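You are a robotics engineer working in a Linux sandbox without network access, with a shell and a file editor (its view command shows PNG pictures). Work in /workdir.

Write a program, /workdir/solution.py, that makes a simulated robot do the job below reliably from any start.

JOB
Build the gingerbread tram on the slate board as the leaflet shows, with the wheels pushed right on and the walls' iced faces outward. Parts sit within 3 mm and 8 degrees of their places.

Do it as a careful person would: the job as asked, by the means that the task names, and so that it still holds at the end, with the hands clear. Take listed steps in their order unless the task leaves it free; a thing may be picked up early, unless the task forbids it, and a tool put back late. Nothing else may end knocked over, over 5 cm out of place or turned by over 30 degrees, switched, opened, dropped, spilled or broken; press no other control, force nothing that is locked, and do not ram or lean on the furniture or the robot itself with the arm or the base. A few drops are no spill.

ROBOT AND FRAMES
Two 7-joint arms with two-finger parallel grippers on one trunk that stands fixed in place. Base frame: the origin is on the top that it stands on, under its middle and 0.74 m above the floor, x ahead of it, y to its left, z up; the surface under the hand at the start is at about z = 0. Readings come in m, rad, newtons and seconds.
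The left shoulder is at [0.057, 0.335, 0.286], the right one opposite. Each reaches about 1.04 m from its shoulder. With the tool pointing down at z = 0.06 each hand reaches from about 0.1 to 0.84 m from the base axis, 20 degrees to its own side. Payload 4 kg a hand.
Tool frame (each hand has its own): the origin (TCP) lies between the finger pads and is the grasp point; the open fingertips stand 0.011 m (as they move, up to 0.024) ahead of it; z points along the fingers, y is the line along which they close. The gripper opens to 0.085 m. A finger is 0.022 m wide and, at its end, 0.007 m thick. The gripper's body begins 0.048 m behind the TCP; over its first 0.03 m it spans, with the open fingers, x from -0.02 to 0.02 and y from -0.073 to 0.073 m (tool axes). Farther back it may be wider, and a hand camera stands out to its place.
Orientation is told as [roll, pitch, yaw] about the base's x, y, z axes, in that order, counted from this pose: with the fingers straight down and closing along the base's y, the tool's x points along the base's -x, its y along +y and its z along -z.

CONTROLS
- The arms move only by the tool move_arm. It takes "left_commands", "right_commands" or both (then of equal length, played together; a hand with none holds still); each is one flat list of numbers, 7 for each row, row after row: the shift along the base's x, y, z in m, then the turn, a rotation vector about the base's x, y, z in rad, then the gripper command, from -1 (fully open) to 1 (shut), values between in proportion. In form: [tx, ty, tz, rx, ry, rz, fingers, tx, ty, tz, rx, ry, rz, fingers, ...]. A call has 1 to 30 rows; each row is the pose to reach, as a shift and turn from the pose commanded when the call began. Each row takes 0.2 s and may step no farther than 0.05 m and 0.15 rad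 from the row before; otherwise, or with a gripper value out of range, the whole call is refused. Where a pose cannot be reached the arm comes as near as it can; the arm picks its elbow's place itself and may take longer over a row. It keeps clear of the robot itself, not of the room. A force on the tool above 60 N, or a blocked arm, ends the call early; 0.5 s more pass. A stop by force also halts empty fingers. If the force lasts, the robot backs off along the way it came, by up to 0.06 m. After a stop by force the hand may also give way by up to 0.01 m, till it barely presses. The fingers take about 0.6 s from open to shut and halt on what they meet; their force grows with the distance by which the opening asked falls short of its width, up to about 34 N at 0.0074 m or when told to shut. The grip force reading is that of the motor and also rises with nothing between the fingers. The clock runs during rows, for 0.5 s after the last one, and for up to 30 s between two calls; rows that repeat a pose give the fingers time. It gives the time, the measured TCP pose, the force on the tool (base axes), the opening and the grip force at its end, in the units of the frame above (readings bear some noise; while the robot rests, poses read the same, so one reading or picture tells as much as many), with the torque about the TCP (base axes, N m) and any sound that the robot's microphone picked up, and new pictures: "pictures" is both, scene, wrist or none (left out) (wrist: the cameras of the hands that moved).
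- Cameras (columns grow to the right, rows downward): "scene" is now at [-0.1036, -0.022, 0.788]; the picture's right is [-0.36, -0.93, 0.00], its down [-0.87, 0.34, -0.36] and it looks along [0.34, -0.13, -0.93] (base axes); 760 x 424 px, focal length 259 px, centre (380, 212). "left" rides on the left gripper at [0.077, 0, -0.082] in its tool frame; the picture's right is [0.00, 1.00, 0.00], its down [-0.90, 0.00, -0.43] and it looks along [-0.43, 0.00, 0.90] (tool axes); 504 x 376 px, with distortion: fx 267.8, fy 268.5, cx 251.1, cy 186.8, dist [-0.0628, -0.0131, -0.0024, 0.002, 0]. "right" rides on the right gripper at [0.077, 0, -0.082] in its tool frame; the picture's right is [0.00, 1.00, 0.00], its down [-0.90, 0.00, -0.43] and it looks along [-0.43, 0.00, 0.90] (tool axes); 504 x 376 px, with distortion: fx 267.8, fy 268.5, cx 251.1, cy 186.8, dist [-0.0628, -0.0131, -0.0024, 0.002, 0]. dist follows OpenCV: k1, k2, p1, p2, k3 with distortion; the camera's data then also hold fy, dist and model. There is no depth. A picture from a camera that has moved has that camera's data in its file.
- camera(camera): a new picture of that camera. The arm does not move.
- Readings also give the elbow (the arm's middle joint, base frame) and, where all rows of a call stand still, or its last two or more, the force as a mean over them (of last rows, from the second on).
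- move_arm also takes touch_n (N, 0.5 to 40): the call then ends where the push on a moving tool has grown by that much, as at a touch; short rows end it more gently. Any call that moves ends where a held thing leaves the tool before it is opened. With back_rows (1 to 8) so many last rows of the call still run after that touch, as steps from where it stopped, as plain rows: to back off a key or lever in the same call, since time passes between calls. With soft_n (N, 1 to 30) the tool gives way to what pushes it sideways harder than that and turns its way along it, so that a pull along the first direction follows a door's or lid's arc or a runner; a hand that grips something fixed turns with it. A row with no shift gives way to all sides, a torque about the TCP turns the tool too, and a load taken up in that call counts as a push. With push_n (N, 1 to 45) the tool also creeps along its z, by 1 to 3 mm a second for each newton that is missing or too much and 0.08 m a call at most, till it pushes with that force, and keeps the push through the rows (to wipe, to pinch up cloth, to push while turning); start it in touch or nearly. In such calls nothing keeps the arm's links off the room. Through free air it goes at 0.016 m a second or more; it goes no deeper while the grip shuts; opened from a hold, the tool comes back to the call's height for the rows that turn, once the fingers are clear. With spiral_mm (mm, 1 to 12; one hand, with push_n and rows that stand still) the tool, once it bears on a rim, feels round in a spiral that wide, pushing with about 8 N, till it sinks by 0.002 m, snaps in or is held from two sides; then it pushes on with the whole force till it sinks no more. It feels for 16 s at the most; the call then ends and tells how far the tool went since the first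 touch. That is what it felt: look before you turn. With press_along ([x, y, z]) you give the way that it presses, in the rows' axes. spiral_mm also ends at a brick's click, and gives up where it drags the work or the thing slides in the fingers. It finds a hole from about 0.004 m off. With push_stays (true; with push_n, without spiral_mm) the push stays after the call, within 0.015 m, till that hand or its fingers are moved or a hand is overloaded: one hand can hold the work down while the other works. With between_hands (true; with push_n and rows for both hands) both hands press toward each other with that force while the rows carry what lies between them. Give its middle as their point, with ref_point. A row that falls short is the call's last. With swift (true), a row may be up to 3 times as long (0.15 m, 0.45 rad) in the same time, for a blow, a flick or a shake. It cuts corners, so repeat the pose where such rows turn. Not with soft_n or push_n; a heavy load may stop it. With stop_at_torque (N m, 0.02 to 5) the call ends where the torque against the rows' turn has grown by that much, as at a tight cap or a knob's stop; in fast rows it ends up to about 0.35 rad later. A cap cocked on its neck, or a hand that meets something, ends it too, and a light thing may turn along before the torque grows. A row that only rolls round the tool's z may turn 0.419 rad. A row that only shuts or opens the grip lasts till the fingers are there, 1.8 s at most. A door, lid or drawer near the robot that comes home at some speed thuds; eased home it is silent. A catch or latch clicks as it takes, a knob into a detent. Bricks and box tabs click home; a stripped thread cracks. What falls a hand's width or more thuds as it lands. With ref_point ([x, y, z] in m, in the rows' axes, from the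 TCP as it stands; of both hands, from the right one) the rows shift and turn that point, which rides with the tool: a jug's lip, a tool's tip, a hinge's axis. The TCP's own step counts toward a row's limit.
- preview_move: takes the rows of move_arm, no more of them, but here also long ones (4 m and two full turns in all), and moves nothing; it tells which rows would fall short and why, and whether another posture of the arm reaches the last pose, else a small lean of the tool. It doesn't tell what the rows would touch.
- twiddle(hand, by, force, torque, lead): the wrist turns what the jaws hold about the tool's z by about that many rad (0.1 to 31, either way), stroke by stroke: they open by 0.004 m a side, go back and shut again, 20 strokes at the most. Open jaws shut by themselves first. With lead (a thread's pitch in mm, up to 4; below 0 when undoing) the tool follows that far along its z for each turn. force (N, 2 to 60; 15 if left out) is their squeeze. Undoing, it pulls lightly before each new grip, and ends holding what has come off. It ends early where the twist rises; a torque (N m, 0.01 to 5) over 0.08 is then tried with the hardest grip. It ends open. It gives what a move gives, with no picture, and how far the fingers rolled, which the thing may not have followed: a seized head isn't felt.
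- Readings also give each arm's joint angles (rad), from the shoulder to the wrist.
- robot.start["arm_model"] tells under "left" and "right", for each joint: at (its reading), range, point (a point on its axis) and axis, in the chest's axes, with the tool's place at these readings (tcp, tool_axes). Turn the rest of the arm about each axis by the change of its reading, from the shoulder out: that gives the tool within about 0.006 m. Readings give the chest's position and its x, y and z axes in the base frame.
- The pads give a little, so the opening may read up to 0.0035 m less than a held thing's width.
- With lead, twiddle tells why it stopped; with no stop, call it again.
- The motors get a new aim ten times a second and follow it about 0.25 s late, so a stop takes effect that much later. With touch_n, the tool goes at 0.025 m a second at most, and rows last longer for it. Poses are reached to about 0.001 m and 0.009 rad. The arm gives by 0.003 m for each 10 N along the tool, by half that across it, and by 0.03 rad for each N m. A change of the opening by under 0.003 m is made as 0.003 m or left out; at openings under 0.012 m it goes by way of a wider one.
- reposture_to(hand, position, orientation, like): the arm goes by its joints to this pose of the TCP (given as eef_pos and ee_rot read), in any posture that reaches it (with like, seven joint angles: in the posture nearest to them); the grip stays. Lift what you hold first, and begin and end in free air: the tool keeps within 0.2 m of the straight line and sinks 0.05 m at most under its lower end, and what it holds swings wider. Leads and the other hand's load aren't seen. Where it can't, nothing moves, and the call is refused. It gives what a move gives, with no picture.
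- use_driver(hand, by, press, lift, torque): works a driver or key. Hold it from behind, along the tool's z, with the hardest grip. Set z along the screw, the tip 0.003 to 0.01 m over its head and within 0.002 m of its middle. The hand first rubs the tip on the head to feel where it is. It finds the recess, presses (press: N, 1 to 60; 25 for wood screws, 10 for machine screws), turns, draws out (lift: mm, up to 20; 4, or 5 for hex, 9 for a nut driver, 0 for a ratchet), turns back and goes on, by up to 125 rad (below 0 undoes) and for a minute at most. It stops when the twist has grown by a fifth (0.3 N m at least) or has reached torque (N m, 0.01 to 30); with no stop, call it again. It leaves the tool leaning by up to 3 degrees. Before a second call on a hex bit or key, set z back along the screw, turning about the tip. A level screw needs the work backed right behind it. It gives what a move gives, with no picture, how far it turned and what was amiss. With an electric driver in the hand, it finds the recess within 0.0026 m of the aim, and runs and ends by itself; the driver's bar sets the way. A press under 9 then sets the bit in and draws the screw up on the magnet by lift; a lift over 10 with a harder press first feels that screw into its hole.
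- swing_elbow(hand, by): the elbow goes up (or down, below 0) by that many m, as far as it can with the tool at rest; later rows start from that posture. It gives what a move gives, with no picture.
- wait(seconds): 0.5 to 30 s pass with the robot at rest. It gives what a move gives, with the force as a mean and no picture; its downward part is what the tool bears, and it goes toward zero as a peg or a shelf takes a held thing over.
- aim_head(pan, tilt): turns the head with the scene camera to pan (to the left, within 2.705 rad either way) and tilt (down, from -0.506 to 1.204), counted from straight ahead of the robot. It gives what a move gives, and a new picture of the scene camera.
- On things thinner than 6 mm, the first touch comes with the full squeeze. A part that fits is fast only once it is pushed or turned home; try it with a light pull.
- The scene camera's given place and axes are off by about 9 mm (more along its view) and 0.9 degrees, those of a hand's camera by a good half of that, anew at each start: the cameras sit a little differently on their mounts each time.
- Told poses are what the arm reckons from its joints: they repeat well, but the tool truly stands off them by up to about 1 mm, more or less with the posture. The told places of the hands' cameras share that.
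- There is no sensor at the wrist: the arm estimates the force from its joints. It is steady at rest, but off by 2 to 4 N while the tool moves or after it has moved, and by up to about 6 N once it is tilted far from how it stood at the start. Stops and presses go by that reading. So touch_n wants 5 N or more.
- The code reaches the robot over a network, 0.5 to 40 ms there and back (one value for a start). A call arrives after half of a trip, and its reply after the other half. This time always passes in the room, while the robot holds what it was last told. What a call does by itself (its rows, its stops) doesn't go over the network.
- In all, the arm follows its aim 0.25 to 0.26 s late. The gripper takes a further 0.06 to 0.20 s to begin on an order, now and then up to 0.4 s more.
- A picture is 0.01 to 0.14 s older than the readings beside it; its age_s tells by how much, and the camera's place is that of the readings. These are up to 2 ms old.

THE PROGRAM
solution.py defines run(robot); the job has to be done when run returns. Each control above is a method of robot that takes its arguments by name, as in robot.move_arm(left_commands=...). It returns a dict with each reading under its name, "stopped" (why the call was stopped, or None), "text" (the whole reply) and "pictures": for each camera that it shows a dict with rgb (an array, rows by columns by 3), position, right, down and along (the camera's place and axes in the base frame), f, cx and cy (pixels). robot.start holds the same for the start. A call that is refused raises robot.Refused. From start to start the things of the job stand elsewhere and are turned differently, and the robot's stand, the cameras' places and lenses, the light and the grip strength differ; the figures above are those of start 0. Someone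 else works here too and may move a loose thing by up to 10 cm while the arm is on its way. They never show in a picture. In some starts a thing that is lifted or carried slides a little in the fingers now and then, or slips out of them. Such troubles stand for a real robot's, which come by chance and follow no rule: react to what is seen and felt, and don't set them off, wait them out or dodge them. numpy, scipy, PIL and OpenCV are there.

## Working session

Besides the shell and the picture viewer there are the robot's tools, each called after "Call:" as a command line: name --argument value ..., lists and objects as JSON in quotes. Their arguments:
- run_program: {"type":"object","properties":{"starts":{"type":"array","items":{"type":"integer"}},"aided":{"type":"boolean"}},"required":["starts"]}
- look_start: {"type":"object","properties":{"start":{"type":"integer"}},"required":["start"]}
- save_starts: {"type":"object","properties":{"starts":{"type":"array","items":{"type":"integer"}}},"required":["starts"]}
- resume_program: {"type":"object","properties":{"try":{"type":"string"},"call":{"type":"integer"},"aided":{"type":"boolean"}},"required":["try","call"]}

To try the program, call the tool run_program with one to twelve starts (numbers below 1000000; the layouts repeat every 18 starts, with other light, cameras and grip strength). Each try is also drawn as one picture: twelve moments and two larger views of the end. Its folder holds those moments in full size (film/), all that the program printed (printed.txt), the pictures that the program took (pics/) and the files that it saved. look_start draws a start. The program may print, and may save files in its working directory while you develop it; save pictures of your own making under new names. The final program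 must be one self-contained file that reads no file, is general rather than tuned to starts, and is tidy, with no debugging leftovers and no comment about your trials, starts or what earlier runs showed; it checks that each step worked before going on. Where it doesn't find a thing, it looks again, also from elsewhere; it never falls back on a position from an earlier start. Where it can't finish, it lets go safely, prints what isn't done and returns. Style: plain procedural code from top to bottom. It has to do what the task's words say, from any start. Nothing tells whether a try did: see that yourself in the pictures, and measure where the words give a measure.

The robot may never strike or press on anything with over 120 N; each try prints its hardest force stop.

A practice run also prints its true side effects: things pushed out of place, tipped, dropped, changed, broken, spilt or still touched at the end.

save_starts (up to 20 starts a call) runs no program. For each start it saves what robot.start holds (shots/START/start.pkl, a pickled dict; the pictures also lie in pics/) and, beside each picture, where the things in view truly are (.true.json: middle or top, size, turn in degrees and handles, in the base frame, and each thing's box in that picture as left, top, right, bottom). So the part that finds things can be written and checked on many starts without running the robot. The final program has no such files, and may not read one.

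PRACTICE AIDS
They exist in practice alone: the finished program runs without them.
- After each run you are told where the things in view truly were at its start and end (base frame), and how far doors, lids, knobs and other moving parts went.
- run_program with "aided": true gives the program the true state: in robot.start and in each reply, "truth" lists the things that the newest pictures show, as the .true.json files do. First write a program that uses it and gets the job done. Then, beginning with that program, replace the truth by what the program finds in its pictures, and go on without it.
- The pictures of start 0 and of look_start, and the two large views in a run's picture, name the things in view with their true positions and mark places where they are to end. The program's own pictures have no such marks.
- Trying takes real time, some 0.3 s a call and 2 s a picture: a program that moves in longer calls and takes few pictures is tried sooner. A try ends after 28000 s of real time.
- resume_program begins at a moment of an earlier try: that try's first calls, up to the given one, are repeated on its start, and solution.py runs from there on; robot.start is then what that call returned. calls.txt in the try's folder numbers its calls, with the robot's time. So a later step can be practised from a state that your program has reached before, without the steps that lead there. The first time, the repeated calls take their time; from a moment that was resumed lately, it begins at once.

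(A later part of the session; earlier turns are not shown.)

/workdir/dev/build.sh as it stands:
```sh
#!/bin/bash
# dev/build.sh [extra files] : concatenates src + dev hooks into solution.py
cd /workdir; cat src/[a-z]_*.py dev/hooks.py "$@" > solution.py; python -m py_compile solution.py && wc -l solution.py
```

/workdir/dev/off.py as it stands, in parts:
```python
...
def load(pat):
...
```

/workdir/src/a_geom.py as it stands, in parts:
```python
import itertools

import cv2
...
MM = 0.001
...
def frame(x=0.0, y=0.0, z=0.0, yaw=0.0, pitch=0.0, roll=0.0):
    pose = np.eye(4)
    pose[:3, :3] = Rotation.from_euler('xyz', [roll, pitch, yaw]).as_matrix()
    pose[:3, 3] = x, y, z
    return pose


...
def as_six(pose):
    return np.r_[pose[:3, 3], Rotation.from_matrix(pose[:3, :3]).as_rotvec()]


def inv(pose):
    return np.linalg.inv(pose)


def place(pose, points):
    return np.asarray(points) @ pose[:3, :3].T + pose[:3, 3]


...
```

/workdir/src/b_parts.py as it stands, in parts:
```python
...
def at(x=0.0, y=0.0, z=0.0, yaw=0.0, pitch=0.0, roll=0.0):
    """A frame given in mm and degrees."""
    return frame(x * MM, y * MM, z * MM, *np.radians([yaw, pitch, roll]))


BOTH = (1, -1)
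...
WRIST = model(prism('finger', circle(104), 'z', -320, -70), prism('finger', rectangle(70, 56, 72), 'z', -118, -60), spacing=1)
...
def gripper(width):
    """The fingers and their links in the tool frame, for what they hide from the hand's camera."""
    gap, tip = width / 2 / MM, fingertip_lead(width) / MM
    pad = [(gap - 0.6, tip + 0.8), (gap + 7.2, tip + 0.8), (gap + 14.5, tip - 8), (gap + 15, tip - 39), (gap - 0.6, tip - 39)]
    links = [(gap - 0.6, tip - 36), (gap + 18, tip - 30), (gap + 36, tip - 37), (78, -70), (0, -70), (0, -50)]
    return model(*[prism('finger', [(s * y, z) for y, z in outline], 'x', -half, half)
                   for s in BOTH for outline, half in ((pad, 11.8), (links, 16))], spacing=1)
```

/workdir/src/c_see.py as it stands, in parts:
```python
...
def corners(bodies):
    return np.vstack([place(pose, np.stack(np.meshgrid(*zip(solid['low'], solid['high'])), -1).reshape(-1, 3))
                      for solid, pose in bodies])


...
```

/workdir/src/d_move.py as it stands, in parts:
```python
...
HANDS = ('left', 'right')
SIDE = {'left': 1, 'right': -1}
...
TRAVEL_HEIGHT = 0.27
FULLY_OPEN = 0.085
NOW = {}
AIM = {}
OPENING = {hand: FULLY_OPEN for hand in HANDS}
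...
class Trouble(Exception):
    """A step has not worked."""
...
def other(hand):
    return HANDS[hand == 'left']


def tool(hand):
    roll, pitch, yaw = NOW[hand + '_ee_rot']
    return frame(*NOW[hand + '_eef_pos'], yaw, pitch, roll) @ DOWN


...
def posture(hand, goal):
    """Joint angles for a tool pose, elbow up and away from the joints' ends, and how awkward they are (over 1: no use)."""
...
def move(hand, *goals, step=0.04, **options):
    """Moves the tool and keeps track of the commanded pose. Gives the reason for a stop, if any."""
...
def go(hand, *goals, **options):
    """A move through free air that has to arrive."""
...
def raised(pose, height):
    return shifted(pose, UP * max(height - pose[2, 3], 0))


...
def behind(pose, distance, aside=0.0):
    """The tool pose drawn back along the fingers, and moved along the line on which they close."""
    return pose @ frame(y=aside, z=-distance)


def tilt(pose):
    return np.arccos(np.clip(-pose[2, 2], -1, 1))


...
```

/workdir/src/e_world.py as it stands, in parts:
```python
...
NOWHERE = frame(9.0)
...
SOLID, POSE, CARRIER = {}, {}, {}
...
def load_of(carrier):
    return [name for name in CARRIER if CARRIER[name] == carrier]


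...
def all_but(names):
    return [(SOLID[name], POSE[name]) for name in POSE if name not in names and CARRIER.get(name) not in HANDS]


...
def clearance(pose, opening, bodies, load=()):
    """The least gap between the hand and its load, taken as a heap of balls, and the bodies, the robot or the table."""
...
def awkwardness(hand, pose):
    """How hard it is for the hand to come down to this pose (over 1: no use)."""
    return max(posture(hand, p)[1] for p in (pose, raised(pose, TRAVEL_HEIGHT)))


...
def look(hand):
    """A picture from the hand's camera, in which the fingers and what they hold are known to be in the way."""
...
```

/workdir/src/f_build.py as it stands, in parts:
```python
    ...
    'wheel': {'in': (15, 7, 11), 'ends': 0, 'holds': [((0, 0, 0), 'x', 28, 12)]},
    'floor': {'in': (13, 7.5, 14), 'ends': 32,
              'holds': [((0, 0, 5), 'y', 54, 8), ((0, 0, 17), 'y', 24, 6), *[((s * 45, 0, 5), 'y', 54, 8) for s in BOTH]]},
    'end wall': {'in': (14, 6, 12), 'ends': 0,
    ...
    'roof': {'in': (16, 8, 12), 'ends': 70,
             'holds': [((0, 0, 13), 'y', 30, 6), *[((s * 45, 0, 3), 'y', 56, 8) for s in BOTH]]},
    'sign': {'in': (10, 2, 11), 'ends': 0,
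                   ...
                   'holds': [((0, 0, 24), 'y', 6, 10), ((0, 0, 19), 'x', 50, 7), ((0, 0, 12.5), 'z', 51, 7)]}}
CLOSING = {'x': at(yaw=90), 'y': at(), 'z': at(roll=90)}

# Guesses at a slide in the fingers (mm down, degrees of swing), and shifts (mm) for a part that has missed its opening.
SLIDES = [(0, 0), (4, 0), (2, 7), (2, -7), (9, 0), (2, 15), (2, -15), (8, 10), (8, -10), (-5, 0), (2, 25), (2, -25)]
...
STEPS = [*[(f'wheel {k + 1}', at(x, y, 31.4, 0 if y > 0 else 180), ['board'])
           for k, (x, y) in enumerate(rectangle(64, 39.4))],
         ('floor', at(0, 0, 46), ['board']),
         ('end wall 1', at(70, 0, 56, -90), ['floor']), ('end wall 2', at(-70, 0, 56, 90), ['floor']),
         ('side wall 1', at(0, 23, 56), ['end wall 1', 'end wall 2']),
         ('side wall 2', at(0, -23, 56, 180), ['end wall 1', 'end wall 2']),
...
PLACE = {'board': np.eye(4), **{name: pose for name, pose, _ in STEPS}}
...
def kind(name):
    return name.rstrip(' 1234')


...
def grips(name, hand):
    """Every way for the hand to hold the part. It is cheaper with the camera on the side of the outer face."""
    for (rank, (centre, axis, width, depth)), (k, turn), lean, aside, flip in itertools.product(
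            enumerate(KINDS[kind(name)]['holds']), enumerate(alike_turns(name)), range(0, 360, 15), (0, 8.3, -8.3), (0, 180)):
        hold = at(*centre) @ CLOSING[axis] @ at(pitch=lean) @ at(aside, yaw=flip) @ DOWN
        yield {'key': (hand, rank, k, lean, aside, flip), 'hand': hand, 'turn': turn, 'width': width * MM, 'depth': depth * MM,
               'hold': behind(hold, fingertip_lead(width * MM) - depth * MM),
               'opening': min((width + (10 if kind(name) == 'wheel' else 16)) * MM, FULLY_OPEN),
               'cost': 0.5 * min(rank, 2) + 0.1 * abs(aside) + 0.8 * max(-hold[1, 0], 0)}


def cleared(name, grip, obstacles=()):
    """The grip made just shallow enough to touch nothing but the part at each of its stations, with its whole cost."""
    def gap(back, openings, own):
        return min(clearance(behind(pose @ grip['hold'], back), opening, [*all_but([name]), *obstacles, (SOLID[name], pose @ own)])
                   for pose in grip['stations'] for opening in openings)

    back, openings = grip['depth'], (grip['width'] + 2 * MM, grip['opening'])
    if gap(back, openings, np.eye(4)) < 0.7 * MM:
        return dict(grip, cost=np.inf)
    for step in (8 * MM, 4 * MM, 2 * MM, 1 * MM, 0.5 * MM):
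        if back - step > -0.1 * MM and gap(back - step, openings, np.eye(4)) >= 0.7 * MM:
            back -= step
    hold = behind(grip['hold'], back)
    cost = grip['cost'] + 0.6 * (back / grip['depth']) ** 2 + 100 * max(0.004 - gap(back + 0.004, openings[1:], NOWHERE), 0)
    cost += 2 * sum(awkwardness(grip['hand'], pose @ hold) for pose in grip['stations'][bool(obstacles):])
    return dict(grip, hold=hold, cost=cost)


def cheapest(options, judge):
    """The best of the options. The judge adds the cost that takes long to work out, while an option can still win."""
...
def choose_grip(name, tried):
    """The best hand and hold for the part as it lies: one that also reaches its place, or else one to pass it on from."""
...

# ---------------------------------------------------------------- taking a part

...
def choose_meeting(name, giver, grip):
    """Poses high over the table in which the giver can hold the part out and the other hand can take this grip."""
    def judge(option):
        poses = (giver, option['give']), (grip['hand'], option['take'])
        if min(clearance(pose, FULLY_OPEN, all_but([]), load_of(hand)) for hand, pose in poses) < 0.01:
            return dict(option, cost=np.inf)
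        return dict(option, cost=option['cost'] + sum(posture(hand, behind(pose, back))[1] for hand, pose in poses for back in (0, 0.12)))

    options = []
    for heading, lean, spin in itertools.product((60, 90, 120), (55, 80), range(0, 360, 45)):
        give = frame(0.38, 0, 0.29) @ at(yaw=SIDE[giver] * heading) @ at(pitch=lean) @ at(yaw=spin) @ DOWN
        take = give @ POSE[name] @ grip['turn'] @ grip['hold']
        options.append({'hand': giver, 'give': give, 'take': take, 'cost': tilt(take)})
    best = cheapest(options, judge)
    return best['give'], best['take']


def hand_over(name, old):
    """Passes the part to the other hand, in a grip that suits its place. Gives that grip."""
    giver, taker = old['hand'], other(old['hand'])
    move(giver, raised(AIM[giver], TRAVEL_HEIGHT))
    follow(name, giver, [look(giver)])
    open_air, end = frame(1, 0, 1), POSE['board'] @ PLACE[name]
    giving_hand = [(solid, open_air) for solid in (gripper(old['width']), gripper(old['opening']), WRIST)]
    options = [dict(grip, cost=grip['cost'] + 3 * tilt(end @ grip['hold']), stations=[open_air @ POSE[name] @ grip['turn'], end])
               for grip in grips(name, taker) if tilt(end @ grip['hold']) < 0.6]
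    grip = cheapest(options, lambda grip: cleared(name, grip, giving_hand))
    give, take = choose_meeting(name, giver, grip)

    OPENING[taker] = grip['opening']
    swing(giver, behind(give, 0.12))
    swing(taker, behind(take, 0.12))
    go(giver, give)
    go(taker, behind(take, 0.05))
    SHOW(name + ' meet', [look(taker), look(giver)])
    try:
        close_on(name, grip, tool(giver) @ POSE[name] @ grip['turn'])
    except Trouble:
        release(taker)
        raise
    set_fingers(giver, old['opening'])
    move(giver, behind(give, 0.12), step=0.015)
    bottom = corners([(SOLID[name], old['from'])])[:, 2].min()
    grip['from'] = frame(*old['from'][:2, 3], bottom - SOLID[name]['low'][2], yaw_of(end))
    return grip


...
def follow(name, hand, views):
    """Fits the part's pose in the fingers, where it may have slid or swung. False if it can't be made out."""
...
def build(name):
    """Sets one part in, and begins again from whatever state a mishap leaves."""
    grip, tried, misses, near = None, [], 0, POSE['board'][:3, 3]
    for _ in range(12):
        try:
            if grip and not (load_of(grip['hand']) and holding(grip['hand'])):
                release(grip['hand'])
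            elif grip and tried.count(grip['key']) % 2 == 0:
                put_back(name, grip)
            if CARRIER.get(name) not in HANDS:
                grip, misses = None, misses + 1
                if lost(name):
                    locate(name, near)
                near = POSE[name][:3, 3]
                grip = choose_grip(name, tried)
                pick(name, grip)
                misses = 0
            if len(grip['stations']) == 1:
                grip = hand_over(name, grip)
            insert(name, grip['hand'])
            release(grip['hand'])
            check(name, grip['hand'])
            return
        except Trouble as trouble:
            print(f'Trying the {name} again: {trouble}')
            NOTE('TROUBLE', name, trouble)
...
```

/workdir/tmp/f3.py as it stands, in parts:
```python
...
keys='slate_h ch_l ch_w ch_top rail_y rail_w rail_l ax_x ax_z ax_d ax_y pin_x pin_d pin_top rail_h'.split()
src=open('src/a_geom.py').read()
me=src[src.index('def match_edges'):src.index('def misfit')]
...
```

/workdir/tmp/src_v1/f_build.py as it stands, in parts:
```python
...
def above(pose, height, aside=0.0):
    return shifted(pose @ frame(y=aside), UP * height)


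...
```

```bash
cd /workdir && for d in runs/029_start* runs/030_start*; do awk -v d=$d '/ grip /{g=$0} /part floor/{print d, g; f=1} f&&/pushed/{print "    ", $0; n++; if(n>=2) exit}' $d/log.txt | cut -c1-150; done | sed 's/runs.//'
```

```text
029_start2 [183 402/238] grip ('left', 0, 1, 0, 180) 0.501 2 [ 0.   0.  32.7]
     [207 438/262] pushed [ 0.09 -0.7   9.5 ] [0.8, 1.7, 3.8]
     [209 442/266] pushed [-0.21 -0.9  -0.71] [2.1, 3.0, 4.7]
029_start4 [174 364/216] grip ('left', 0, 1, 0, 180) 0.312 2 [ 0.   0.  32.7]
     [197 405/242] pushed [-0.04 -0.71  9.45] [0.2, 1.8, 2.8]
     [199 409/246] pushed [ 0.01 -0.9  -0.66] [1.2, 3.3, 2.5]
029_start5 [174 384/217] grip ('left', 0, 0, 0, 180) 0.578 2 [ 0.   0.  32.7]
     [201 439/249] pushed [ 0.21 -0.88 10.15] [0.8, -1.2, 3.5]
     [203 442/252] pushed [-0.05 -0.65 -0.6 ] [1.8, -1.8, 3.7]
030_start11 [177 377/319] grip ('left', 0, 0, 0, 180) 0.559 2 [ 0.   0.  32.7]
     [200 423/341] pushed [-0.06 -0.47  9.23] [0.9, -0.2, 2.0]
     [202 427/343] pushed [-0.02 -0.73 -1.53] [0.6, -5.3, 1.8]
030_start12 [173 397/331] grip ('left', 0, 1, 0, 180) 0.398 2 [ 0.   0.  32.7]
     [199 447/353] pushed [ 0.16 -0.85  9.48] [0.4, 2.6, 2.0]
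     [201 451/356] pushed [ 0.14 -0.98 -0.71] [1.4, 1.5, 4.5]
030_start13 [199 439/347] grip ('right', 0, 0, 345, 180) 1.262 2 [-0.   -4.71 34.58]
030_start13 [222 487/397] grip ('left', 0, 0, 345, 180) 1.443 2 [-0.   -4.71 34.58]
     [246 550/422] pushed [ 0.4  -0.54  8.97] [-0.4, 0.3, 2.9]
     [248 555/426] pushed [-0.36 -0.7   7.67] [-1.5, 3.4, 20.5]
030_start14 [190 424/352] grip ('left', 0, 1, 0, 180) 0.881 2 [ 0.   0.  32.7]
     [212 475/376] pushed [ 0.03 -0.75  9.35] [-0.7, 0.6, 5.1]
     [214 478/379] pushed [-0.35 -1.2  -1.84] [1.3, -0.4, 3.7]
030_start16 [193 467/347] grip ('left', 0, 1, 0, 180) 0.211 2 [ 0.   0.  32.7]
     [215 504/364] pushed [ 0.32 -0.3   9.28] [-2.0, -0.3, 3.0]
     [217 508/368] pushed [-0.09 -0.99 -0.96] [-1.9, -0.9, 3.9]
030_start6 [186 397/332] grip ('left', 0, 1, 0, 180) 0.255 2 [ 0.   0.  32.7]
     [211 443/355] pushed [ 0.18 -0.63  9.62] [-1.4, -0.3, 6.3]
     [213 447/358] pushed [ 0.1  -0.43 -1.27] [1.1, -0.2, 2.5]
030_start8 [170 384/317] grip ('right', 0, 1, 0, 180) 0.346 2 [ 0.   0.  32.7]
     [192 420/338] pushed [ 0.18 -0.32  9.51] [1.4, 1.3, 2.3]
     [194 423/342] pushed [ 0.33 -0.88 -0.91] [2.1, -0.3, 3.0]
030_start9 [182 439/346] grip ('left', 1, 1, 0, 180) 1.162 2 [ 0.    0.   19.42]
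     [207 484/368] pushed [ 0.01 -0.39  7.38] [1.2, -0.5, -0.2]
     [209 488/371] pushed [-0.53  0.07 -0.41] [-0.7, 1.9, 4.7]
```

```bash
cd /workdir && python - <<'EOF'
def sub(path, old, new):
    s=open(path).read(); assert s.count(old)==1, (path, old, s.count(old)); open(path,'w').write(s.replace(old,new))
sub('src/f_build.py', ''''ends': 32,
              'holds': [((0, 0, 5), 'y', 54, 8), ((0, 0, 17), 'y', 24, 6), *[((s * 45, 0, 5), 'y', 54, 8) for s in BOTH]]},''', ''''ends': 32, 'holds': [((x, 0, 5), 'y', 54, 8) for x in (0, 45, -45)]},''')
sub('src/f_build.py', "0.5 * min(rank, 2)", "0.6 * (rank > 0)")
sub('src/f_build.py', '''def hand_over(name, old):
    """Passes the part to the other hand, in a grip that suits its place. Gives that grip."""
    giver, taker = old['hand'], other(old['hand'])
    move(giver, raised(AIM[giver], TRAVEL_HEIGHT))
    follow(name, giver, [look(giver)])
    open_air, end = frame(1, 0, 1), POSE['board'] @ PLACE[name]
    giving_hand = [(solid, open_air) for solid in (gripper(old['width']), gripper(old['opening']), WRIST)]
    options = [dict(grip, cost=grip['cost'] + 3 * tilt(end @ grip['hold']), stations=[open_air @ POSE[name] @ grip['turn'], end])
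               for grip in grips(name, taker) if tilt(end @ grip['hold']) < 0.6]
    grip = cheapest(options, lambda grip: cleared(name, grip, giving_hand))
''', '''def choose_second_grip(name, old):
    """The other hand's best grip on a part that is held in the old one."""
    open_air, end = frame(1, 0, 1), POSE['board'] @ PLACE[name]
    giving_hand = [(solid, open_air) for solid in (gripper(old['width']), gripper(old['opening']), WRIST)]
    options = [dict(grip, cost=grip['cost'] + 3 * tilt(end @ grip['hold']), stations=[open_air @ POSE[name] @ grip['turn'], end])
               for grip in grips(name, other(old['hand'])) if tilt(end @ grip['hold']) < 0.6]
    return cheapest(options, lambda grip: cleared(name, grip, giving_hand))


def hand_over(name, old):
    """Passes the part to the other hand, in a grip that suits its place. Gives that grip."""
    giver, taker = old['hand'], other(old['hand'])
    go(giver, raised(AIM[giver], TRAVEL_HEIGHT))
    follow(name, giver, [look(giver)])
    grip = choose_second_grip(name, old)
''')
EOF
cat > tmp/h1.py <<'EOF'
exec(open('/workdir/dev/off.py').read())
load('030_start6/s0*survey')
def NOTE(*a): pass
rng=np.random.default_rng(int(sys.argv[1]))
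ATT={'wheel':[at(roll=90),at(roll=60)],'floor':[at(roll=180,pitch=9),at(roll=90)],'end wall':[at(roll=90),at(roll=-90),at(roll=60)],'side wall':[at(roll=90),at(roll=-90),at(roll=180)],
 'roof':[at(roll=180),at(roll=90),at(roll=130)],'sign':[at(roll=90),at(roll=180),at(pitch=90),at(roll=150)],'pantograph':[at(roll=90),at(roll=60),at(roll=180)]}
for name,_,_ in STEPS:
    if name[-1] not in '234':
      for a in ATT[kind(name)]:
        P=frame(0.6,0.0,0,rng.uniform(-3,3))@a; P=above(P,-corners([(SOLID[name],P)])[:,2].min())
        P[:2,3]=0.33,0.42*rng.choice([-1,1])
        keep={n:POSE[n] for n in POSE}
        for n in POSE:
            if CARRIER.get(n)!='board' and n not in('board','leaflet'): POSE[n]=NOWHERE
        POSE[name]=P; CARRIER.pop(name,None); t=time.time(); s=''
        try:
            g=choose_grip(name,[]); s+='%s %.2f st%d'%(g['key'],g['cost'],len(g['stations']))
            if len(g['stations'])==1:
                POSE[name]=inv(g['turn']@g['hold']); CARRIER[name]=g['hand']
                g2=choose_second_grip(name,g); s+=' -> %s %.2f'%(g2['key'],g2['cost'])
                give,take=choose_meeting(name,g['hand'],g2); s+=' tilts %.2f %.2f awk %.2f %.2f'%(tilt(give),tilt(take),posture(g['hand'],give)[1],posture(g2['hand'],take)[1])
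        except Trouble as e: s+=' FAIL'
        print(name,np.round(np.degrees(as_six(a)[3:])),s,'%.0fs'%(time.time()-t),flush=True)
        POSE.update(keep)
    POSE[name],CARRIER[name]=POSE['board']@PLACE[name],'board'
EOF
dev/build.sh && python tmp/h1.py 1
```

```text
1601 solution.py
wheel 1 [90.  0.  0.] ('left', 0, 1, 90, 0, 180) 2.83 st1 -> ('right', 0, 9, 0, 8.3, 180) 1.65 tilts 1.40 0.17 awk 0.44 0.03 9s
wheel 1 [60.  0.  0.] ('left', 0, 8, 300, 0, 180) 2.68 st1 -> ('right', 0, 10, 30, 8.3, 180) 7.64 tilts 1.40 0.68 awk 0.44 0.33 10s
floor [179.   0. -14.] ('right', 0, 0, 195, 0, 180) 2.96 st1 -> ('left', 2, 0, 0, 0, 0) 0.61 tilts 1.40 1.56 awk 0.64 0.55 6s
floor [90.  0.  0.]  FAIL 0s
end wall 1 [90.  0.  0.] ('right', 0, 0, 90, 0, 180) 2.81 st1 -> ('left', 1, 0, 0, 0, 0) 0.94 tilts 1.40 0.17 awk 0.44 0.02 2s
end wall 1 [-90.   0.   0.] ('right', 0, 0, 270, 0, 0) 3.06 st1 -> ('left', 1, 0, 0, 0, 0) 0.94 tilts 1.40 0.17 awk 0.44 0.02 3s
end wall 1 [60.  0.  0.] ('left', 0, 0, 15, 0, 180) 2.39 st2 1s
side wall 1 [90.  0.  0.] ('left', 1, 0, 180, 0, 0) 3.73 st1 -> ('right', 0, 0, 0, 0, 0) 0.16 tilts 1.40 0.17 awk 0.44 0.01 4s
side wall 1 [-90.   0.   0.] ('right', 2, 0, 0, 0, 180) 3.68 st1 -> ('left', 0, 0, 0, 0, 180) 0.18 tilts 1.40 0.17 awk 0.44 0.03 3s
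side wall 1 [180.   0.   0.] ('left', 0, 0, 180, 0, 180) 3.01 st1 FAIL 2s
roof [180.   0.   0.] ('left', 1, 0, 180, 0, 180) 3.21 st1 -> ('right', 0, 0, 0, 0, 180) 0.16 tilts 1.40 1.75 awk 0.64 0.60 6s
roof [90.  0.  0.]  FAIL 0s
roof [130.   0.   0.] ('left', 2, 1, 180, 0, 0) 5.07 st1 -> ('right', 0, 0, 0, 0, 180) 0.16 tilts 1.40 1.75 awk 0.64 0.60 6s
sign 1 [90.  0.  0.] ('right', 0, 0, 90, 0, 0) 2.87 st1 FAIL 2s
sign 1 [180.   0.   0.] ('right', 0, 0, 180, 0, 0) 2.59 st1 FAIL 2s
sign 1 [ 0. 90.  0.] ('right', 2, 0, 270, 0, 0) 3.47 st1 FAIL 3s
sign 1 [150.   0.   0.] ('right', 0, 1, 210, 0, 0) 2.85 st1 FAIL 2s
pantograph [90.  0.  0.] ('left', 1, 1, 270, 0, 0) 3.46 st1 -> ('right', 0, 0, 0, 0, 180) 0.24 tilts 1.40 0.17 awk 0.44 0.02 3s
pantograph [60.  0.  0.] ('left', 1, 0, 60, 0, 180) 3.51 st1 FAIL 6s
pantograph [180.   0.   0.] ('right', 0, 0, 180, 0, 180) 2.88 st1 -> ('left', 1, 0, 0, 0, 180) 0.79 tilts 0.96 2.18 awk 0.35 0.61 6s
```

```bash
cd /workdir && cat > tmp/h2.py <<'EOF'
exec(open('/workdir/dev/off.py').read())
load('030_start6/s0*survey')
for name,_,_ in STEPS[:10]: POSE[name],CARRIER[name]=POSE['board']@PLACE[name],'board'
name='sign 1'; print(POSE['board'][:3,3])
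P=frame(0.33,-0.42,0.018,0.3)@at(roll=180); POSE[name]=P
g=choose_grip(name,[]); POSE[name]=inv(g['turn']@g['hold']); CARRIER[name]=g['hand']; old=g
open_air, end = frame(1, 0, 1), POSE['board'] @ PLACE[name]
for grip in grips(name,'left'):
    if grip['key'][2:5]==(0,0,0):
        st=open_air @ POSE[name] @ grip['turn']
        print(grip['key'],[round(clearance(behind(st@grip['hold'],b),o,[(s,open_air)])/MM,1) for s in (gripper(old['width']), gripper(old['opening']), WRIST) for o in (grip['width']+.002,grip['opening']) for b in (0,.008)], round(clearance(end@grip['hold'],grip['opening'],all_but([name]))/MM,1), awkwardness('left',end@grip['hold']))
EOF
python tmp/h2.py
```

```text
[ 0.29 -0.03 -0.  ]
grip ('right', 0, 0, 180, 0, 0) 2.767 1 [ 0.    0.   -5.42]
('left', 0, 0, 0, 0, 0) [np.float64(-6.0), np.float64(-4.0), np.float64(-4.0), np.float64(-1.9), np.float64(-5.6), np.float64(-1.6), np.float64(-6.0), np.float64(-4.0), np.float64(1006.6), np.float64(1014.6), np.float64(1008.7), np.float64(1016.7)] 3.3 0.16647069674466478
('left', 0, 0, 0, 0, 180) [np.float64(-6.0), np.float64(-4.0), np.float64(-4.0), np.float64(-1.9), np.float64(-5.6), np.float64(-1.6), np.float64(-6.0), np.float64(-4.0), np.float64(1006.6), np.float64(1014.6), np.float64(1008.7), np.float64(1016.7)] 3.3 0.2123342744853535
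('left', 1, 0, 0, 0, 0) [np.float64(5.4), np.float64(5.4), np.float64(6.7), np.float64(6.7), np.float64(13.4), np.float64(13.4), np.float64(14.0), np.float64(14.0), np.float64(1006.5), np.float64(1014.5), np.float64(1007.5), np.float64(1015.5)] -5.6 0.16632934980943948
('left', 1, 0, 0, 0, 180) [np.float64(5.4), np.float64(5.4), np.float64(6.7), np.float64(6.7), np.float64(13.4), np.float64(13.4), np.float64(14.0), np.float64(14.0), np.float64(1006.5), np.float64(1014.5), np.float64(1007.5), np.float64(1015.5)] -5.6 0.17837870488012572
('left', 2, 0, 0, 0, 0) [np.float64(5.4), np.float64(5.4), np.float64(5.4), np.float64(5.4), np.float64(13.4), np.float64(13.4), np.float64(13.2), np.float64(13.4), np.float64(940.4), np.float64(940.4), np.float64(940.4), np.float64(940.4)] -41.6 28.05969958854499
('left', 2, 0, 0, 0, 180) [np.float64(5.4), np.float64(5.4), np.float64(5.4), np.float64(5.4), np.float64(13.4), np.float64(13.4), np.float64(13.2), np.float64(13.4), np.float64(940.4), np.float64(940.4), np.float64(940.4), np.float64(940.4)] -41.6 26.272469411314272
```

```bash
cd /workdir && python - <<'EOF'
def sub(path, old, new):
    s=open(path).read(); assert s.count(old)==1, (path, old, s.count(old)); open(path,'w').write(s.replace(old,new))
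def between(path, a, b, new):
    s=open(path).read(); i=s.index(a); j=s.index(b,i); open(path,'w').write(s[:i]+new+s[j:])
f='src/f_build.py'
sub(f, "'ends': 32, 'holds': [((x, 0, 5), 'y', 54, 8) for x in (0, 45, -45)]},", "'ends': 32,\n              'holds': [*[((x, 0, 5), 'y', 54, 8) for x in (0, 45, -45)], ((0, 20, 5), 'z', 10, 6)]},")
sub(f, "*[((s * 45, 0, 3), 'y', 56, 8) for s in BOTH]]},", "*[((s * 45, 0, 3), 'y', 56, 8) for s in BOTH], ((0, 22, 3), 'z', 6, 6)]},")
between(f, 'def cleared(', '# ---------------------------------------------------------------- taking a part', '''def cleared(name, grip, stations, obstacles=()):
    """The grip made just shallow enough to touch nothing but the part at each of these poses of it, and its cost then."""
    def gaps(back, openings, own):
        return (clearance(behind(pose @ grip['hold'], back), opening, [*bodies, (SOLID[name], pose @ own)])
                for opening in openings for pose in stations)

    def fits(back):
        return all(gap > 0.7 * MM for gap in gaps(back, (grip['opening'], grip['width'] + 2 * MM), np.eye(4)))

    back, bodies = grip['depth'], [*all_but([name]), *obstacles]
    if not fits(back):
        return dict(grip, cost=np.inf)
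    for step in (8 * MM, 4 * MM, 2 * MM, 1 * MM, 0.5 * MM):
        if back - step > -0.1 * MM and fits(back - step):
            back -= step
    hold = behind(grip['hold'], back)
    cost = grip['cost'] + 0.6 * (back / grip['depth']) ** 2 + 100 * max(0.004 - min(gaps(back + 0.004, [grip['opening']], NOWHERE)), 0)
    cost += 2 * sum(awkwardness(grip['hand'], pose @ hold) for pose in stations if pose[2, 3] < OPEN_AIR[2, 3] / 2)
    return dict(grip, hold=hold, cost=cost)


def cheapest(options, judge, limit=9):
    """The best of the options, if any. The judge adds the cost that takes long to work out, while an option can still win."""
    best = None
    for option in sorted(options, key=lambda option: option['cost']):
        if option['cost'] < limit and (option := judge(option))['cost'] < limit:
            best, limit = option, option['cost']
    return best


def choose_second_grip(name, first, held):
    """The other hand's best grip, fit for its place, on a part that is held at this pose in the first grip."""
    end = POSE['board'] @ PLACE[name]
    giving_hand = [(solid, OPEN_AIR) for solid in (gripper(first['width']), gripper(first['opening']), WRIST)]
    options = [dict(grip, cost=grip['cost'] + 3 * tilt(end @ grip['hold']), final=True)
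               for grip in grips(name, other(first['hand'])) if tilt(end @ grip['hold']) < 0.6]
    return cheapest(options, lambda grip: cleared(name, grip, [OPEN_AIR @ held @ grip['turn'], end], giving_hand), 4)


def choose_grip(name, tried):
    """The best hand and hold for the part as it lies: one that also reaches its place, or else one to pass it on from."""
    def judge(grip):
        grip = cleared(name, grip, [POSE[name] @ grip['turn'], end][:1 + grip['final']])
        if not grip['final'] and grip['cost'] < 9 and not choose_second_grip(name, grip, inv(grip['turn'] @ grip['hold'])):
            grip['cost'] = np.inf
        return grip

    options, end = [], POSE['board'] @ PLACE[name]
    for grip in itertools.chain(*(grips(name, hand) for hand in HANDS)):
        start = POSE[name] @ grip['turn']
        leans = tilt(start @ grip['hold']), tilt(end @ grip['hold'])
        cost = grip['cost'] + 1.5 * leans[0] + 0.5 * abs(start[1, 3] - SIDE[grip['hand']] * 0.3) + 0.4 * tried.count(grip['key'])
        if leans[0] < 0.9:
            options.append(dict(grip, cost=cost + 2.5, final=False))
        if leans[0] < 0.9 and leans[1] < 0.6:
            options.append(dict(grip, cost=cost + 1.5 * leans[1], final=True))
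    best = cheapest(options, judge)
    NOTE('grip', name, best and (best['key'], round(best['cost'], 2), best['final'], best['hold'][:3, 3] / MM))
    return best


''')
sub(f, "CLOSING = {'x': at(yaw=90), 'y': at(), 'z': at(roll=90)}\n", "CLOSING = {'x': at(yaw=90), 'y': at(), 'z': at(roll=90)}\nOPEN_AIR = frame(1, 0, 1)\n")
between(f, 'def choose_second_grip(name, old):', 'def hand_over(', '')
sub(f, '''    grip = choose_second_grip(name, old)
    give, take = choose_meeting(name, giver, grip)
''', '''    grip = choose_second_grip(name, old, POSE[name])
    meeting = grip and choose_meeting(name, giver, grip)
    if not meeting:
        raise Trouble(f'the other hand has no way to take the {name}')
    give, take = meeting['give'], meeting['take']
    NOTE('second grip', grip['key'], grip['cost'], meeting['cost'])
''')
sub(f, '''    best = cheapest(options, judge)
    return best['give'], best['take']''', '''    return cheapest(options, judge)''')
sub(f, "{'hand': giver, 'give': give,", "{'give': give,")
sub(f, "if len(grip['stations']) == 1:", "if not grip['final']:")
sub(f, '''                grip = choose_grip(name, tried)
''', '''                grip = choose_grip(name, tried)
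                if not grip:
                    raise Trouble(f'there is no way to take hold of the {name}')
''')
sub('tmp/h1.py', '''s+='%s %.2f st%d'%(g['key'],g['cost'],len(g['stations']))
            if len(g['stations'])==1:''', '''s+='%s %.2f'%(g['key'],g['cost'])
            if not g['final']:''')
sub('tmp/h1.py', "choose_second_grip(name,g)", "choose_second_grip(name,g,POSE[name])")
sub('tmp/h1.py', "give,take=choose_meeting(name,g['hand'],g2);", "m=choose_meeting(name,g['hand'],g2); give,take=m['give'],m['take'];")
sub('tmp/h1.py', "except Trouble as e", "except TypeError as e")
EOF
dev/build.sh && python tmp/h1.py 1
```

```text
1616 solution.py
wheel 1 [90.  0.  0.] ('left', 0, 1, 90, 0, 180) 2.83 -> ('right', 0, 9, 0, 8.3, 180) 1.65 tilts 1.40 0.17 awk 0.44 0.03 84s
wheel 1 [60.  0.  0.] ('left', 0, 8, 285, 0, 180) 3.18 -> ('right', 0, 10, 0, 8.3, 180) 1.65 tilts 1.40 0.17 awk 0.44 0.02 59s
floor [179.   0. -14.] ('right', 0, 0, 195, 0, 180) 2.96 -> ('left', 2, 0, 0, 0, 0) 0.61 tilts 1.40 1.56 awk 0.64 0.55 10s
floor [90.  0.  0.] ('right', 3, 0, 180, 0, 0) 3.57 -> ('left', 2, 0, 0, 0, 0) 0.61 tilts 1.40 0.17 awk 0.44 0.03 6s
end wall 1 [90.  0.  0.] ('right', 0, 0, 90, 0, 180) 2.81 -> ('left', 1, 0, 0, 0, 0) 0.94 tilts 1.40 0.17 awk 0.44 0.02 4s
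end wall 1 [-90.   0.   0.] ('right', 0, 0, 270, 0, 0) 3.06 -> ('left', 1, 0, 0, 0, 0) 0.94 tilts 1.40 0.17 awk 0.44 0.02 4s
end wall 1 [60.  0.  0.] ('left', 0, 0, 15, 0, 180) 2.39 1s
side wall 1 [90.  0.  0.] ('left', 1, 0, 180, 0, 0) 3.73 -> ('right', 0, 0, 0, 0, 0) 0.16 tilts 1.40 0.17 awk 0.44 0.01 4s
side wall 1 [-90.   0.   0.] ('right', 2, 0, 0, 0, 180) 3.68 -> ('left', 0, 0, 0, 0, 180) 0.18 tilts 1.40 0.17 awk 0.44 0.03 4s
side wall 1 [180.   0.   0.] ('left', 3, 0, 180, 0, 0) 3.43 -> ('right', 0, 0, 0, 0, 0) 0.16 tilts 1.40 1.75 awk 0.62 0.58 9s
roof [180.   0.   0.] ('left', 1, 0, 180, 0, 180) 3.21 -> ('right', 0, 0, 0, 0, 180) 0.16 tilts 1.40 1.75 awk 0.64 0.60 9s
roof [90.  0.  0.] ('right', 3, 0, 180, 0, 0) 3.48 -> ('left', 2, 0, 0, 0, 0) 0.61 tilts 1.40 0.17 awk 0.44 0.03 4s
roof [130.   0.   0.] ('left', 2, 1, 180, 0, 0) 5.07 -> ('right', 0, 0, 0, 0, 180) 0.16 tilts 1.40 1.75 awk 0.64 0.60 10s
sign 1 [90.  0.  0.] ('right', 2, 0, 180, 0, 180) 3.41 -> ('left', 0, 0, 0, 0, 180) 0.43 tilts 1.40 0.17 awk 0.44 0.02 12s
sign 1 [180.   0.   0.] ('right', 1, 0, 180, 0, 0) 3.26 -> ('left', 0, 0, 0, 0, 180) 0.43 tilts 1.40 1.75 awk 0.62 0.62 8s
sign 1 [ 0. 90.  0.] ('right', 1, 0, 240, 0, 0) 3.96 -> ('left', 0, 0, 330, 8.3, 180) 3.02 tilts 1.40 0.65 awk 0.44 0.06 19s
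sign 1 [150.   0.   0.] ('right', 1, 1, 180, 0, 0) 4.95 -> ('left', 0, 0, 0, 0, 180) 0.43 tilts 1.40 1.75 awk 0.64 0.61 64s
pantograph [90.  0.  0.] ('left', 1, 1, 270, 0, 0) 3.46 -> ('right', 0, 0, 0, 0, 180) 0.24 tilts 1.40 0.17 awk 0.44 0.02 6s
pantograph [60.  0.  0.] ('left', 1, 0, 75, 0, 180) 3.90 -> ('right', 0, 0, 0, 0, 180) 0.36 tilts 1.40 0.09 awk 0.44 0.01 12s
pantograph [180.   0.   0.] ('right', 0, 0, 180, 0, 180) 2.88 -> ('left', 1, 0, 0, 0, 180) 0.79 tilts 0.96 2.18 awk 0.35 0.61 8s
```

```bash
cd /workdir && python - <<'EOF'
def sub(path, old, new):
    s=open(path).read(); assert s.count(old)==1, (path, old, s.count(old)); open(path,'w').write(s.replace(old,new))
def between(path, a, b, new):
    s=open(path).read(); i=s.index(a); j=s.index(b,i); open(path,'w').write(s[:i]+new+s[j:])
f='src/f_build.py'
sub('src/a_geom.py', 'import itertools\n', 'import heapq\nimport itertools\n')
between(f, 'def cheapest(', 'def choose_second_grip', '''def by_cost(options, judge, limit):
    """The options from the cheapest up. The judge adds the cost that takes long to work out, once an option may be next."""
    queue = sorted((option['cost'], k, False, option) for k, option in enumerate(options))
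    while queue and queue[0][0] < limit:
        _, k, judged, option = heapq.heappop(queue)
        if judged:
            yield option
        else:
            option = judge(option)
            heapq.heappush(queue, (option['cost'], k, True, option))


''')
sub(f, "return cheapest(options, lambda grip: cleared(name, grip, [OPEN_AIR @ held @ grip['turn'], end], giving_hand), 4)",
       "return next(by_cost(options, lambda grip: cleared(name, grip, [OPEN_AIR @ held @ grip['turn'], end], giving_hand), 4), None)")
between(f, "    def judge(grip):\n        grip = cleared", "    options, end = [], POSE['board']", "")
between(f, "    best = cheapest(options, judge)\n    NOTE", "\n\n# ------", '''    for grip in by_cost(options, lambda grip: cleared(name, grip, [POSE[name] @ grip['turn'], end][:1 + grip['final']]), 9):
        if grip['final'] or choose_second_grip(name, grip, inv(grip['turn'] @ grip['hold'])):
            NOTE('grip', name, grip['key'], grip['cost'], grip['final'], grip['hold'][:3, 3] / MM)
            return grip
    return None
''')
sub(f, "return cheapest(options, judge)", "return next(by_cost(options, judge, 6), None)")
sub(f, "for _ in range(12):", "for _ in range(ATTEMPTS):")
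sub(f, "OPEN_AIR = frame(1, 0, 1)\n", "OPEN_AIR = frame(1, 0, 1)\nATTEMPTS = 12\n")
EOF
cat > dev/x7.py <<'EOF'

# ---- drop harness: opens the fingers at a random point of some carries
ATTEMPTS = 5
CHANCE = {'wheel': 0.2, 'floor': 0.4, 'end wall': 0.3, 'side wall': 0.3, 'roof': 0.5, 'sign': 0.4, 'pantograph': 0.7}
_H = {'plan': {}, 'truth': {}}
_call7 = call
def call(control, **k):
    hand = k.get('hand') or ('left' if 'left_commands' in k else 'right')
    load = load_of(hand) if control in ('move_arm', 'reposture_to') else []
    if load and _H['plan'].get(load[0]):
        _H['plan'][load[0]] -= 1
        if _H['plan'][load[0]] == 0:
            u = _H['rng'].uniform(0.15, 1)
            if control == 'move_arm':
                rows = np.reshape(k[hand + '_commands'], (-1, 7)); rows = rows[:max(1, int(round(u * len(rows))))]
                _call7(control, **{hand + '_commands': rows.ravel().tolist()})
            else:
                p = np.array(k['position']) * u + tool(hand)[:3, 3] * (1 - u)
                try: _call7(control, **dict(k, position=p.tolist()))
                except Refusal: pass
            for w in (min(NOW[hand + '_grip_width'] + 7 * MM, .085), OPENING[hand]):
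                _call7('move_arm', **{hand + '_commands': [0, 0, 0, 0, 0, 0, float(1 - 2 * w / FULLY_OPEN)] * 3})
            NOTE('DROP', load[0], control, tool(hand)[:3, 3] / MM, 'board', place(inv(POSE['board']), tool(hand)[:3, 3]) / MM)
            AIM[hand] = tool(hand); NOW['stopped'] = 'the held thing left the tool (harness)'
            return NOW['stopped']
    return _call7(control, **k)
_run7 = run
def run(robot):
    _H['rng'] = rng = np.random.default_rng(int(robot.start['pictures']['scene']['rgb'].sum()))
    for name, _, _ in STEPS:
        n = int(rng.choice([1, 2, 2, 3, 3, 3, 4, 4, 5, 5, 6, 6]))
        if rng.random() < CHANCE[kind(name)]: _H['plan'][name] = n
    _run7(robot)
EOF
cat > dev/rep.sh <<'EOF'
#!/bin/bash
# dev/rep.sh NNN : short report of a batch
for d in /workdir/runs/$1_start${2:-*}; do echo "== $(basename $d) $(tail -1 $d/printed.txt | cut -c1-100)"; grep -E "TROUBLE|DROP|fallen|detour|second grip|drag" $d/log.txt | sed -E 's/ +/ /g; s/ [0-9]+\/[0-9]+\]/]/; s/(\[\([^)]*\), \([^)]*\), \([^)]*\), \([^)]*\)), [^]]*\]/\1]/' | cut -c1-170 | head -${3:-30}; done
EOF
dev/build.sh && python tmp/h1.py 2 | cut -c1-140 | awk '{print $1,$2,$NF, $(NF-1)}' | tr '\n' ';'; dev/build.sh dev/x7.py
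```

```text
1617 solution.py
wheel 1 8s 0.03;wheel 1 17s 0.07;floor [179. 6s 0.55;floor [90. 4s 0.03;end wall 4s 0.09;end wall 3s 0.02;end wall 0s 2.02;side wall 4s 0.03;side wall 3s 0.01;side wall 6s 0.58;roof [180. 5s 0.60;roof [90. 4s 0.02;roof [130. 7s 0.60;sign 1 6s 0.02;sign 1 8s 0.63;sign 1 20s 0.02;sign 1 24s 0.61;pantograph [90. 5s 0.02;pantograph [60. 1s 2.79;pantograph [180. 8s 0.61;1650 solution.py
```

Call:
run_program --starts '[10,13,17]'

```text
start 10: the program ran to its end; ended at 810 s after 398 calls; force stops 0; side effects: none; picture: runs/034_start10/film.png
truly, at the start (base frame, m): slate board middle [0.39, -0.17, 0.03], turned -67.0 degrees; chocolate wheel middle [0.151, 0.072, 0.02], turned -89.0 degrees; chocolate wheel middle [0.201, 0.073, 0.02], turned -89.0 degrees; chocolate wheel middle [0.152, 0.002, 0.02], turned -89.0 degrees; chocolate wheel middle [0.202, 0.003, 0.02], turned -89.0 degrees; gingerbread end wall middle [0.414, 0.201, 0.053], turned -82.0 degrees; gingerbread end wall middle [0.432, 0.082, 0.053], turned -82.0 degrees; gingerbread side wall middle [0.47, -0.414, 0.036], turned -93.0 degrees; gingerbread side wall middle [0.521, -0.417, 0.036], turned -93.0 degrees; gingerbread roof middle [0.321, -0.387, 0.01], turned 178.0 degrees; marzipan sign middle [0.113, -0.26, 0.009], turned -36.0 degrees; marzipan sign middle [0.094, -0.044, 0.009], turned -57.0 degrees; chocolate pantograph middle [0.305, 0.213, 0.033], turned -99.0 degrees; biscuit holder middle [0.496, -0.416, 0.01], turned -93.0 degrees; biscuit holder middle [0.423, 0.142, 0.011], turned -82.0 degrees; leaflet middle [0.659, -0.162, 0.133], turned -89.0 degrees
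truly, at the end (base frame, m): slate board middle [0.39, -0.17, 0.03], turned -67.0 degrees; chocolate wheel middle [0.359, -0.148, 0.03], turned -67.0 degrees; chocolate wheel middle [0.425, -0.134, 0.028], turned 102.0 degrees; chocolate wheel middle [0.384, -0.207, 0.03], turned 112.0 degrees; chocolate wheel middle [0.42, -0.192, 0.031], turned -67.0 degrees; gingerbread floor middle [0.201, -0.522, 0.012], turned 142.0 degrees; gingerbread end wall middle [0.414, 0.201, 0.053], turned -82.0 degrees; gingerbread end wall middle [0.432, 0.082, 0.053], turned -82.0 degrees; gingerbread side wall middle [0.47, -0.414, 0.036], turned -93.0 degrees; gingerbread side wall middle [0.521, -0.417, 0.036], turned -93.0 degrees; gingerbread roof middle [0.321, -0.387, 0.01], turned 178.0 degrees; marzipan sign middle [0.113, -0.26, 0.009], turned -36.0 degrees; marzipan sign middle [0.094, -0.044, 0.009], turned -57.0 degrees; chocolate pantograph middle [0.305, 0.213, 0.033], turned -99.0 degrees
No picture from there: a pose was not reached
No picture from there: a pose was not reached
Trying the wheel 1 again: the held thing left the tool (harness)
Trying the wheel 2 again: the held thing left the tool (harness)
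Trying the wheel 4 again: the held thing left the tool (harness)
Trying the wheel 4 again: the wheel 4 is not where it was seen
Trying the wheel 4 again: the wheel 4 is not where it was seen
Trying the wheel 4 again: the wheel 4 is not where it was seen
Trying the wheel 4 again: the wheel 4 is not where it was seen
Stopping: the wheel 4 could not be set in
Not done: wheel 4, floor, end wall 1, end wall 2, side wall 1, side wall 2, roof, sign 1, sign 2, pantograph

start 13: the program crashed; ended at 859 s after 398 calls; force stops 0; side effects: tram end is still touched; picture: runs/034_start13/film.png
truly, at the start (base frame, m): slate board middle [0.306, -0.071, 0.03], turned -82.0 degrees; chocolate wheel middle [0.253, 0.209, 0.02], turned -106.0 degrees; chocolate wheel middle [0.301, 0.195, 0.02], turned -106.0 degrees; chocolate wheel middle [0.234, 0.141, 0.02], turned -106.0 degrees; chocolate wheel middle [0.282, 0.128, 0.02], turned -106.0 degrees; gingerbread floor middle [0.306, -0.326, 0.012], turned 27.0 degrees; gingerbread end wall middle [0.476, 0.248, 0.053], turned -115.0 degrees; gingerbread end wall middle [0.426, 0.139, 0.053], turned -115.0 degrees; gingerbread side wall middle [0.478, -0.34, 0.036], turned -87.0 degrees; gingerbread side wall middle [0.53, -0.337, 0.036], turned -87.0 degrees; gingerbread roof middle [0.491, -0.126, 0.01], turned 90.0 degrees; marzipan sign middle [0.495, -0.002, 0.009], turned -174.0 degrees; chocolate pantograph middle [0.341, 0.296, 0.033], turned -62.0 degrees; biscuit holder middle [0.451, 0.193, 0.011], turned -115.0 degrees; biscuit holder middle [0.267, 0.168, 0.006], turned -106.0 degrees; biscuit holder middle [0.341, 0.296, 0.01], turned -62.0 degrees
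truly, at the end (base frame, m): slate board middle [0.305, -0.071, 0.03], turned -82.0 degrees; chocolate wheel middle [0.32, -0.036, 0.03], turned -82.0 degrees; chocolate wheel middle [0.329, -0.1, 0.03], turned -82.0 degrees; gingerbread floor middle [0.305, -0.07, 0.058], turned 98.0 degrees; gingerbread end wall middle [0.295, -0.001, 0.087], turned -172.0 degrees; gingerbread end wall middle [0.358, -0.035, 0.284], turned 61.0 degrees; gingerbread side wall middle [0.478, -0.34, 0.036], turned -87.0 degrees; gingerbread side wall middle [0.53, -0.337, 0.036], turned -87.0 degrees; gingerbread roof middle [0.491, -0.126, 0.01], turned 90.0 degrees; marzipan sign middle [0.083, -0.019, 0.009], turned 101.0 degrees; marzipan sign middle [0.495, -0.002, 0.009], turned -174.0 degrees; chocolate pantograph middle [0.341, 0.296, 0.033], turned -62.0 degrees; biscuit holder middle [0.451, 0.193, 0.011], turned -115.0 degrees; biscuit holder middle [0.267, 0.168, 0.006], turned -105.0 degrees; leaflet middle [0.696, -0.036, 0.133], turned -86.0 degrees; biscuit holder middle [0.341, 0.296, 0.01], turned -62.0 degrees
Trying the wheel 4 again: the held thing left the tool (harness)
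Trying the floor again: the floor has been moved
Trying the floor again: the floor has been moved
Trying the end wall 2 again: the held thing left the tool (harness)
Traceback (most recent call last):
  File "solution.py", line 1650, in run
    _run7(robot)
    ~~~~~^^^^^^^
  File "solution.py", line 1575, in run
    build(name)
    ~~~~~^^^^^^
  File "solution.py", line 1534, in build
    grip = hand_over(name, grip)
  File "solution.py", line 1311, in hand_over
    grip['from'] = frame(*old['from'][:2, 3], bottom - SOLID[name]['low'][2], yaw_of(end))
                                                                                     ^^^
NameError: name 'end' is not defined

start 17: the program crashed; ended at 659 s after 263 calls; force stops 0; side effects: tram wheel is still touched; picture: runs/034_start17/film.png
truly, at the start (base frame, m): slate board middle [0.387, 0.065, 0.03], turned -24.0 degrees; chocolate wheel middle [0.184, 0.305, 0.02], turned -99.0 degrees; chocolate wheel middle [0.234, 0.297, 0.02], turned -99.0 degrees; chocolate wheel middle [0.173, 0.236, 0.02], turned -99.0 degrees; chocolate wheel middle [0.222, 0.228, 0.02], turned -99.0 degrees; gingerbread floor middle [0.1, -0.133, 0.012], turned -147.0 degrees; gingerbread end wall middle [0.399, 0.368, 0.053], turned -71.0 degrees; gingerbread end wall middle [0.438, 0.254, 0.053], turned -71.0 degrees; gingerbread side wall middle [0.461, -0.251, 0.036], turned -105.0 degrees; gingerbread side wall middle [0.511, -0.265, 0.036], turned -105.0 degrees; gingerbread roof middle [0.367, -0.218, 0.01], turned -95.0 degrees; marzipan sign middle [0.177, 0.02, 0.009], turned 114.0 degrees; marzipan sign middle [0.543, -0.117, 0.009], turned -99.0 degrees; chocolate pantograph middle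 [0.411, 0.46, 0.033], turned -95.0 degrees; leaflet middle [0.679, -0.042, 0.133], turned -91.0 degrees; biscuit holder middle [0.418, 0.311, 0.011], turned -71.0 degrees
truly, at the end (base frame, m): slate board middle [0.387, 0.065, 0.03], turned -24.0 degrees; chocolate wheel middle [0.35, 0.06, 0.031], turned 156.0 degrees; chocolate wheel middle [0.234, 0.297, 0.02], turned -99.0 degrees; chocolate wheel middle [0.369, -0.017, 0.287], turned -177.0 degrees; chocolate wheel middle [0.222, 0.228, 0.02], turned -99.0 degrees; gingerbread floor middle [0.1, -0.133, 0.012], turned -147.0 degrees; gingerbread end wall middle [0.399, 0.368, 0.053], turned -71.0 degrees; gingerbread end wall middle [0.438, 0.254, 0.053], turned -71.0 degrees; gingerbread side wall middle [0.461, -0.251, 0.036], turned -105.0 degrees; gingerbread side wall middle [0.511, -0.265, 0.036], turned -105.0 degrees; gingerbread roof middle [0.367, -0.218, 0.01], turned -95.0 degrees; marzipan sign middle [0.177, 0.02, 0.009], turned 114.0 degrees; marzipan sign middle [0.543, -0.117, 0.009], turned -99.0 degrees; chocolate pantograph middle [0.411, 0.46, 0.033], turned -95.0 degrees; leaflet middle [0.679, -0.042, 0.133], turned -91.0 degrees; biscuit holder middle [0.418, 0.311, 0.011], turned -71.0 degrees
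Trying the wheel 2 again: the held thing left the tool (harness)
No picture from there: a pose was not reached
Trying the wheel 2 again: the wheel 2 is not where it was seen
No picture from there: a pose was not reached
Trying the wheel 2 again: the wheel 2 is not where it was seen
No picture from there: a pose was not reached
Traceback (most recent call last):
  File "solution.py", line 1650, in run
    _run7(robot)
    ~~~~~^^^^^^^
  File "solution.py", line 1575, in run
    build(name)
    ~~~~~^^^^^^
  File "solution.py", line 1534, in build
    grip = hand_over(name, grip)
  File "solution.py", line 1311, in hand_over
    grip['from'] = frame(*old['from'][:2, 3], bottom - SOLID[name]['low'][2], yaw_of(end))
                                                                                     ^^^
NameError: name 'end' is not defined
```

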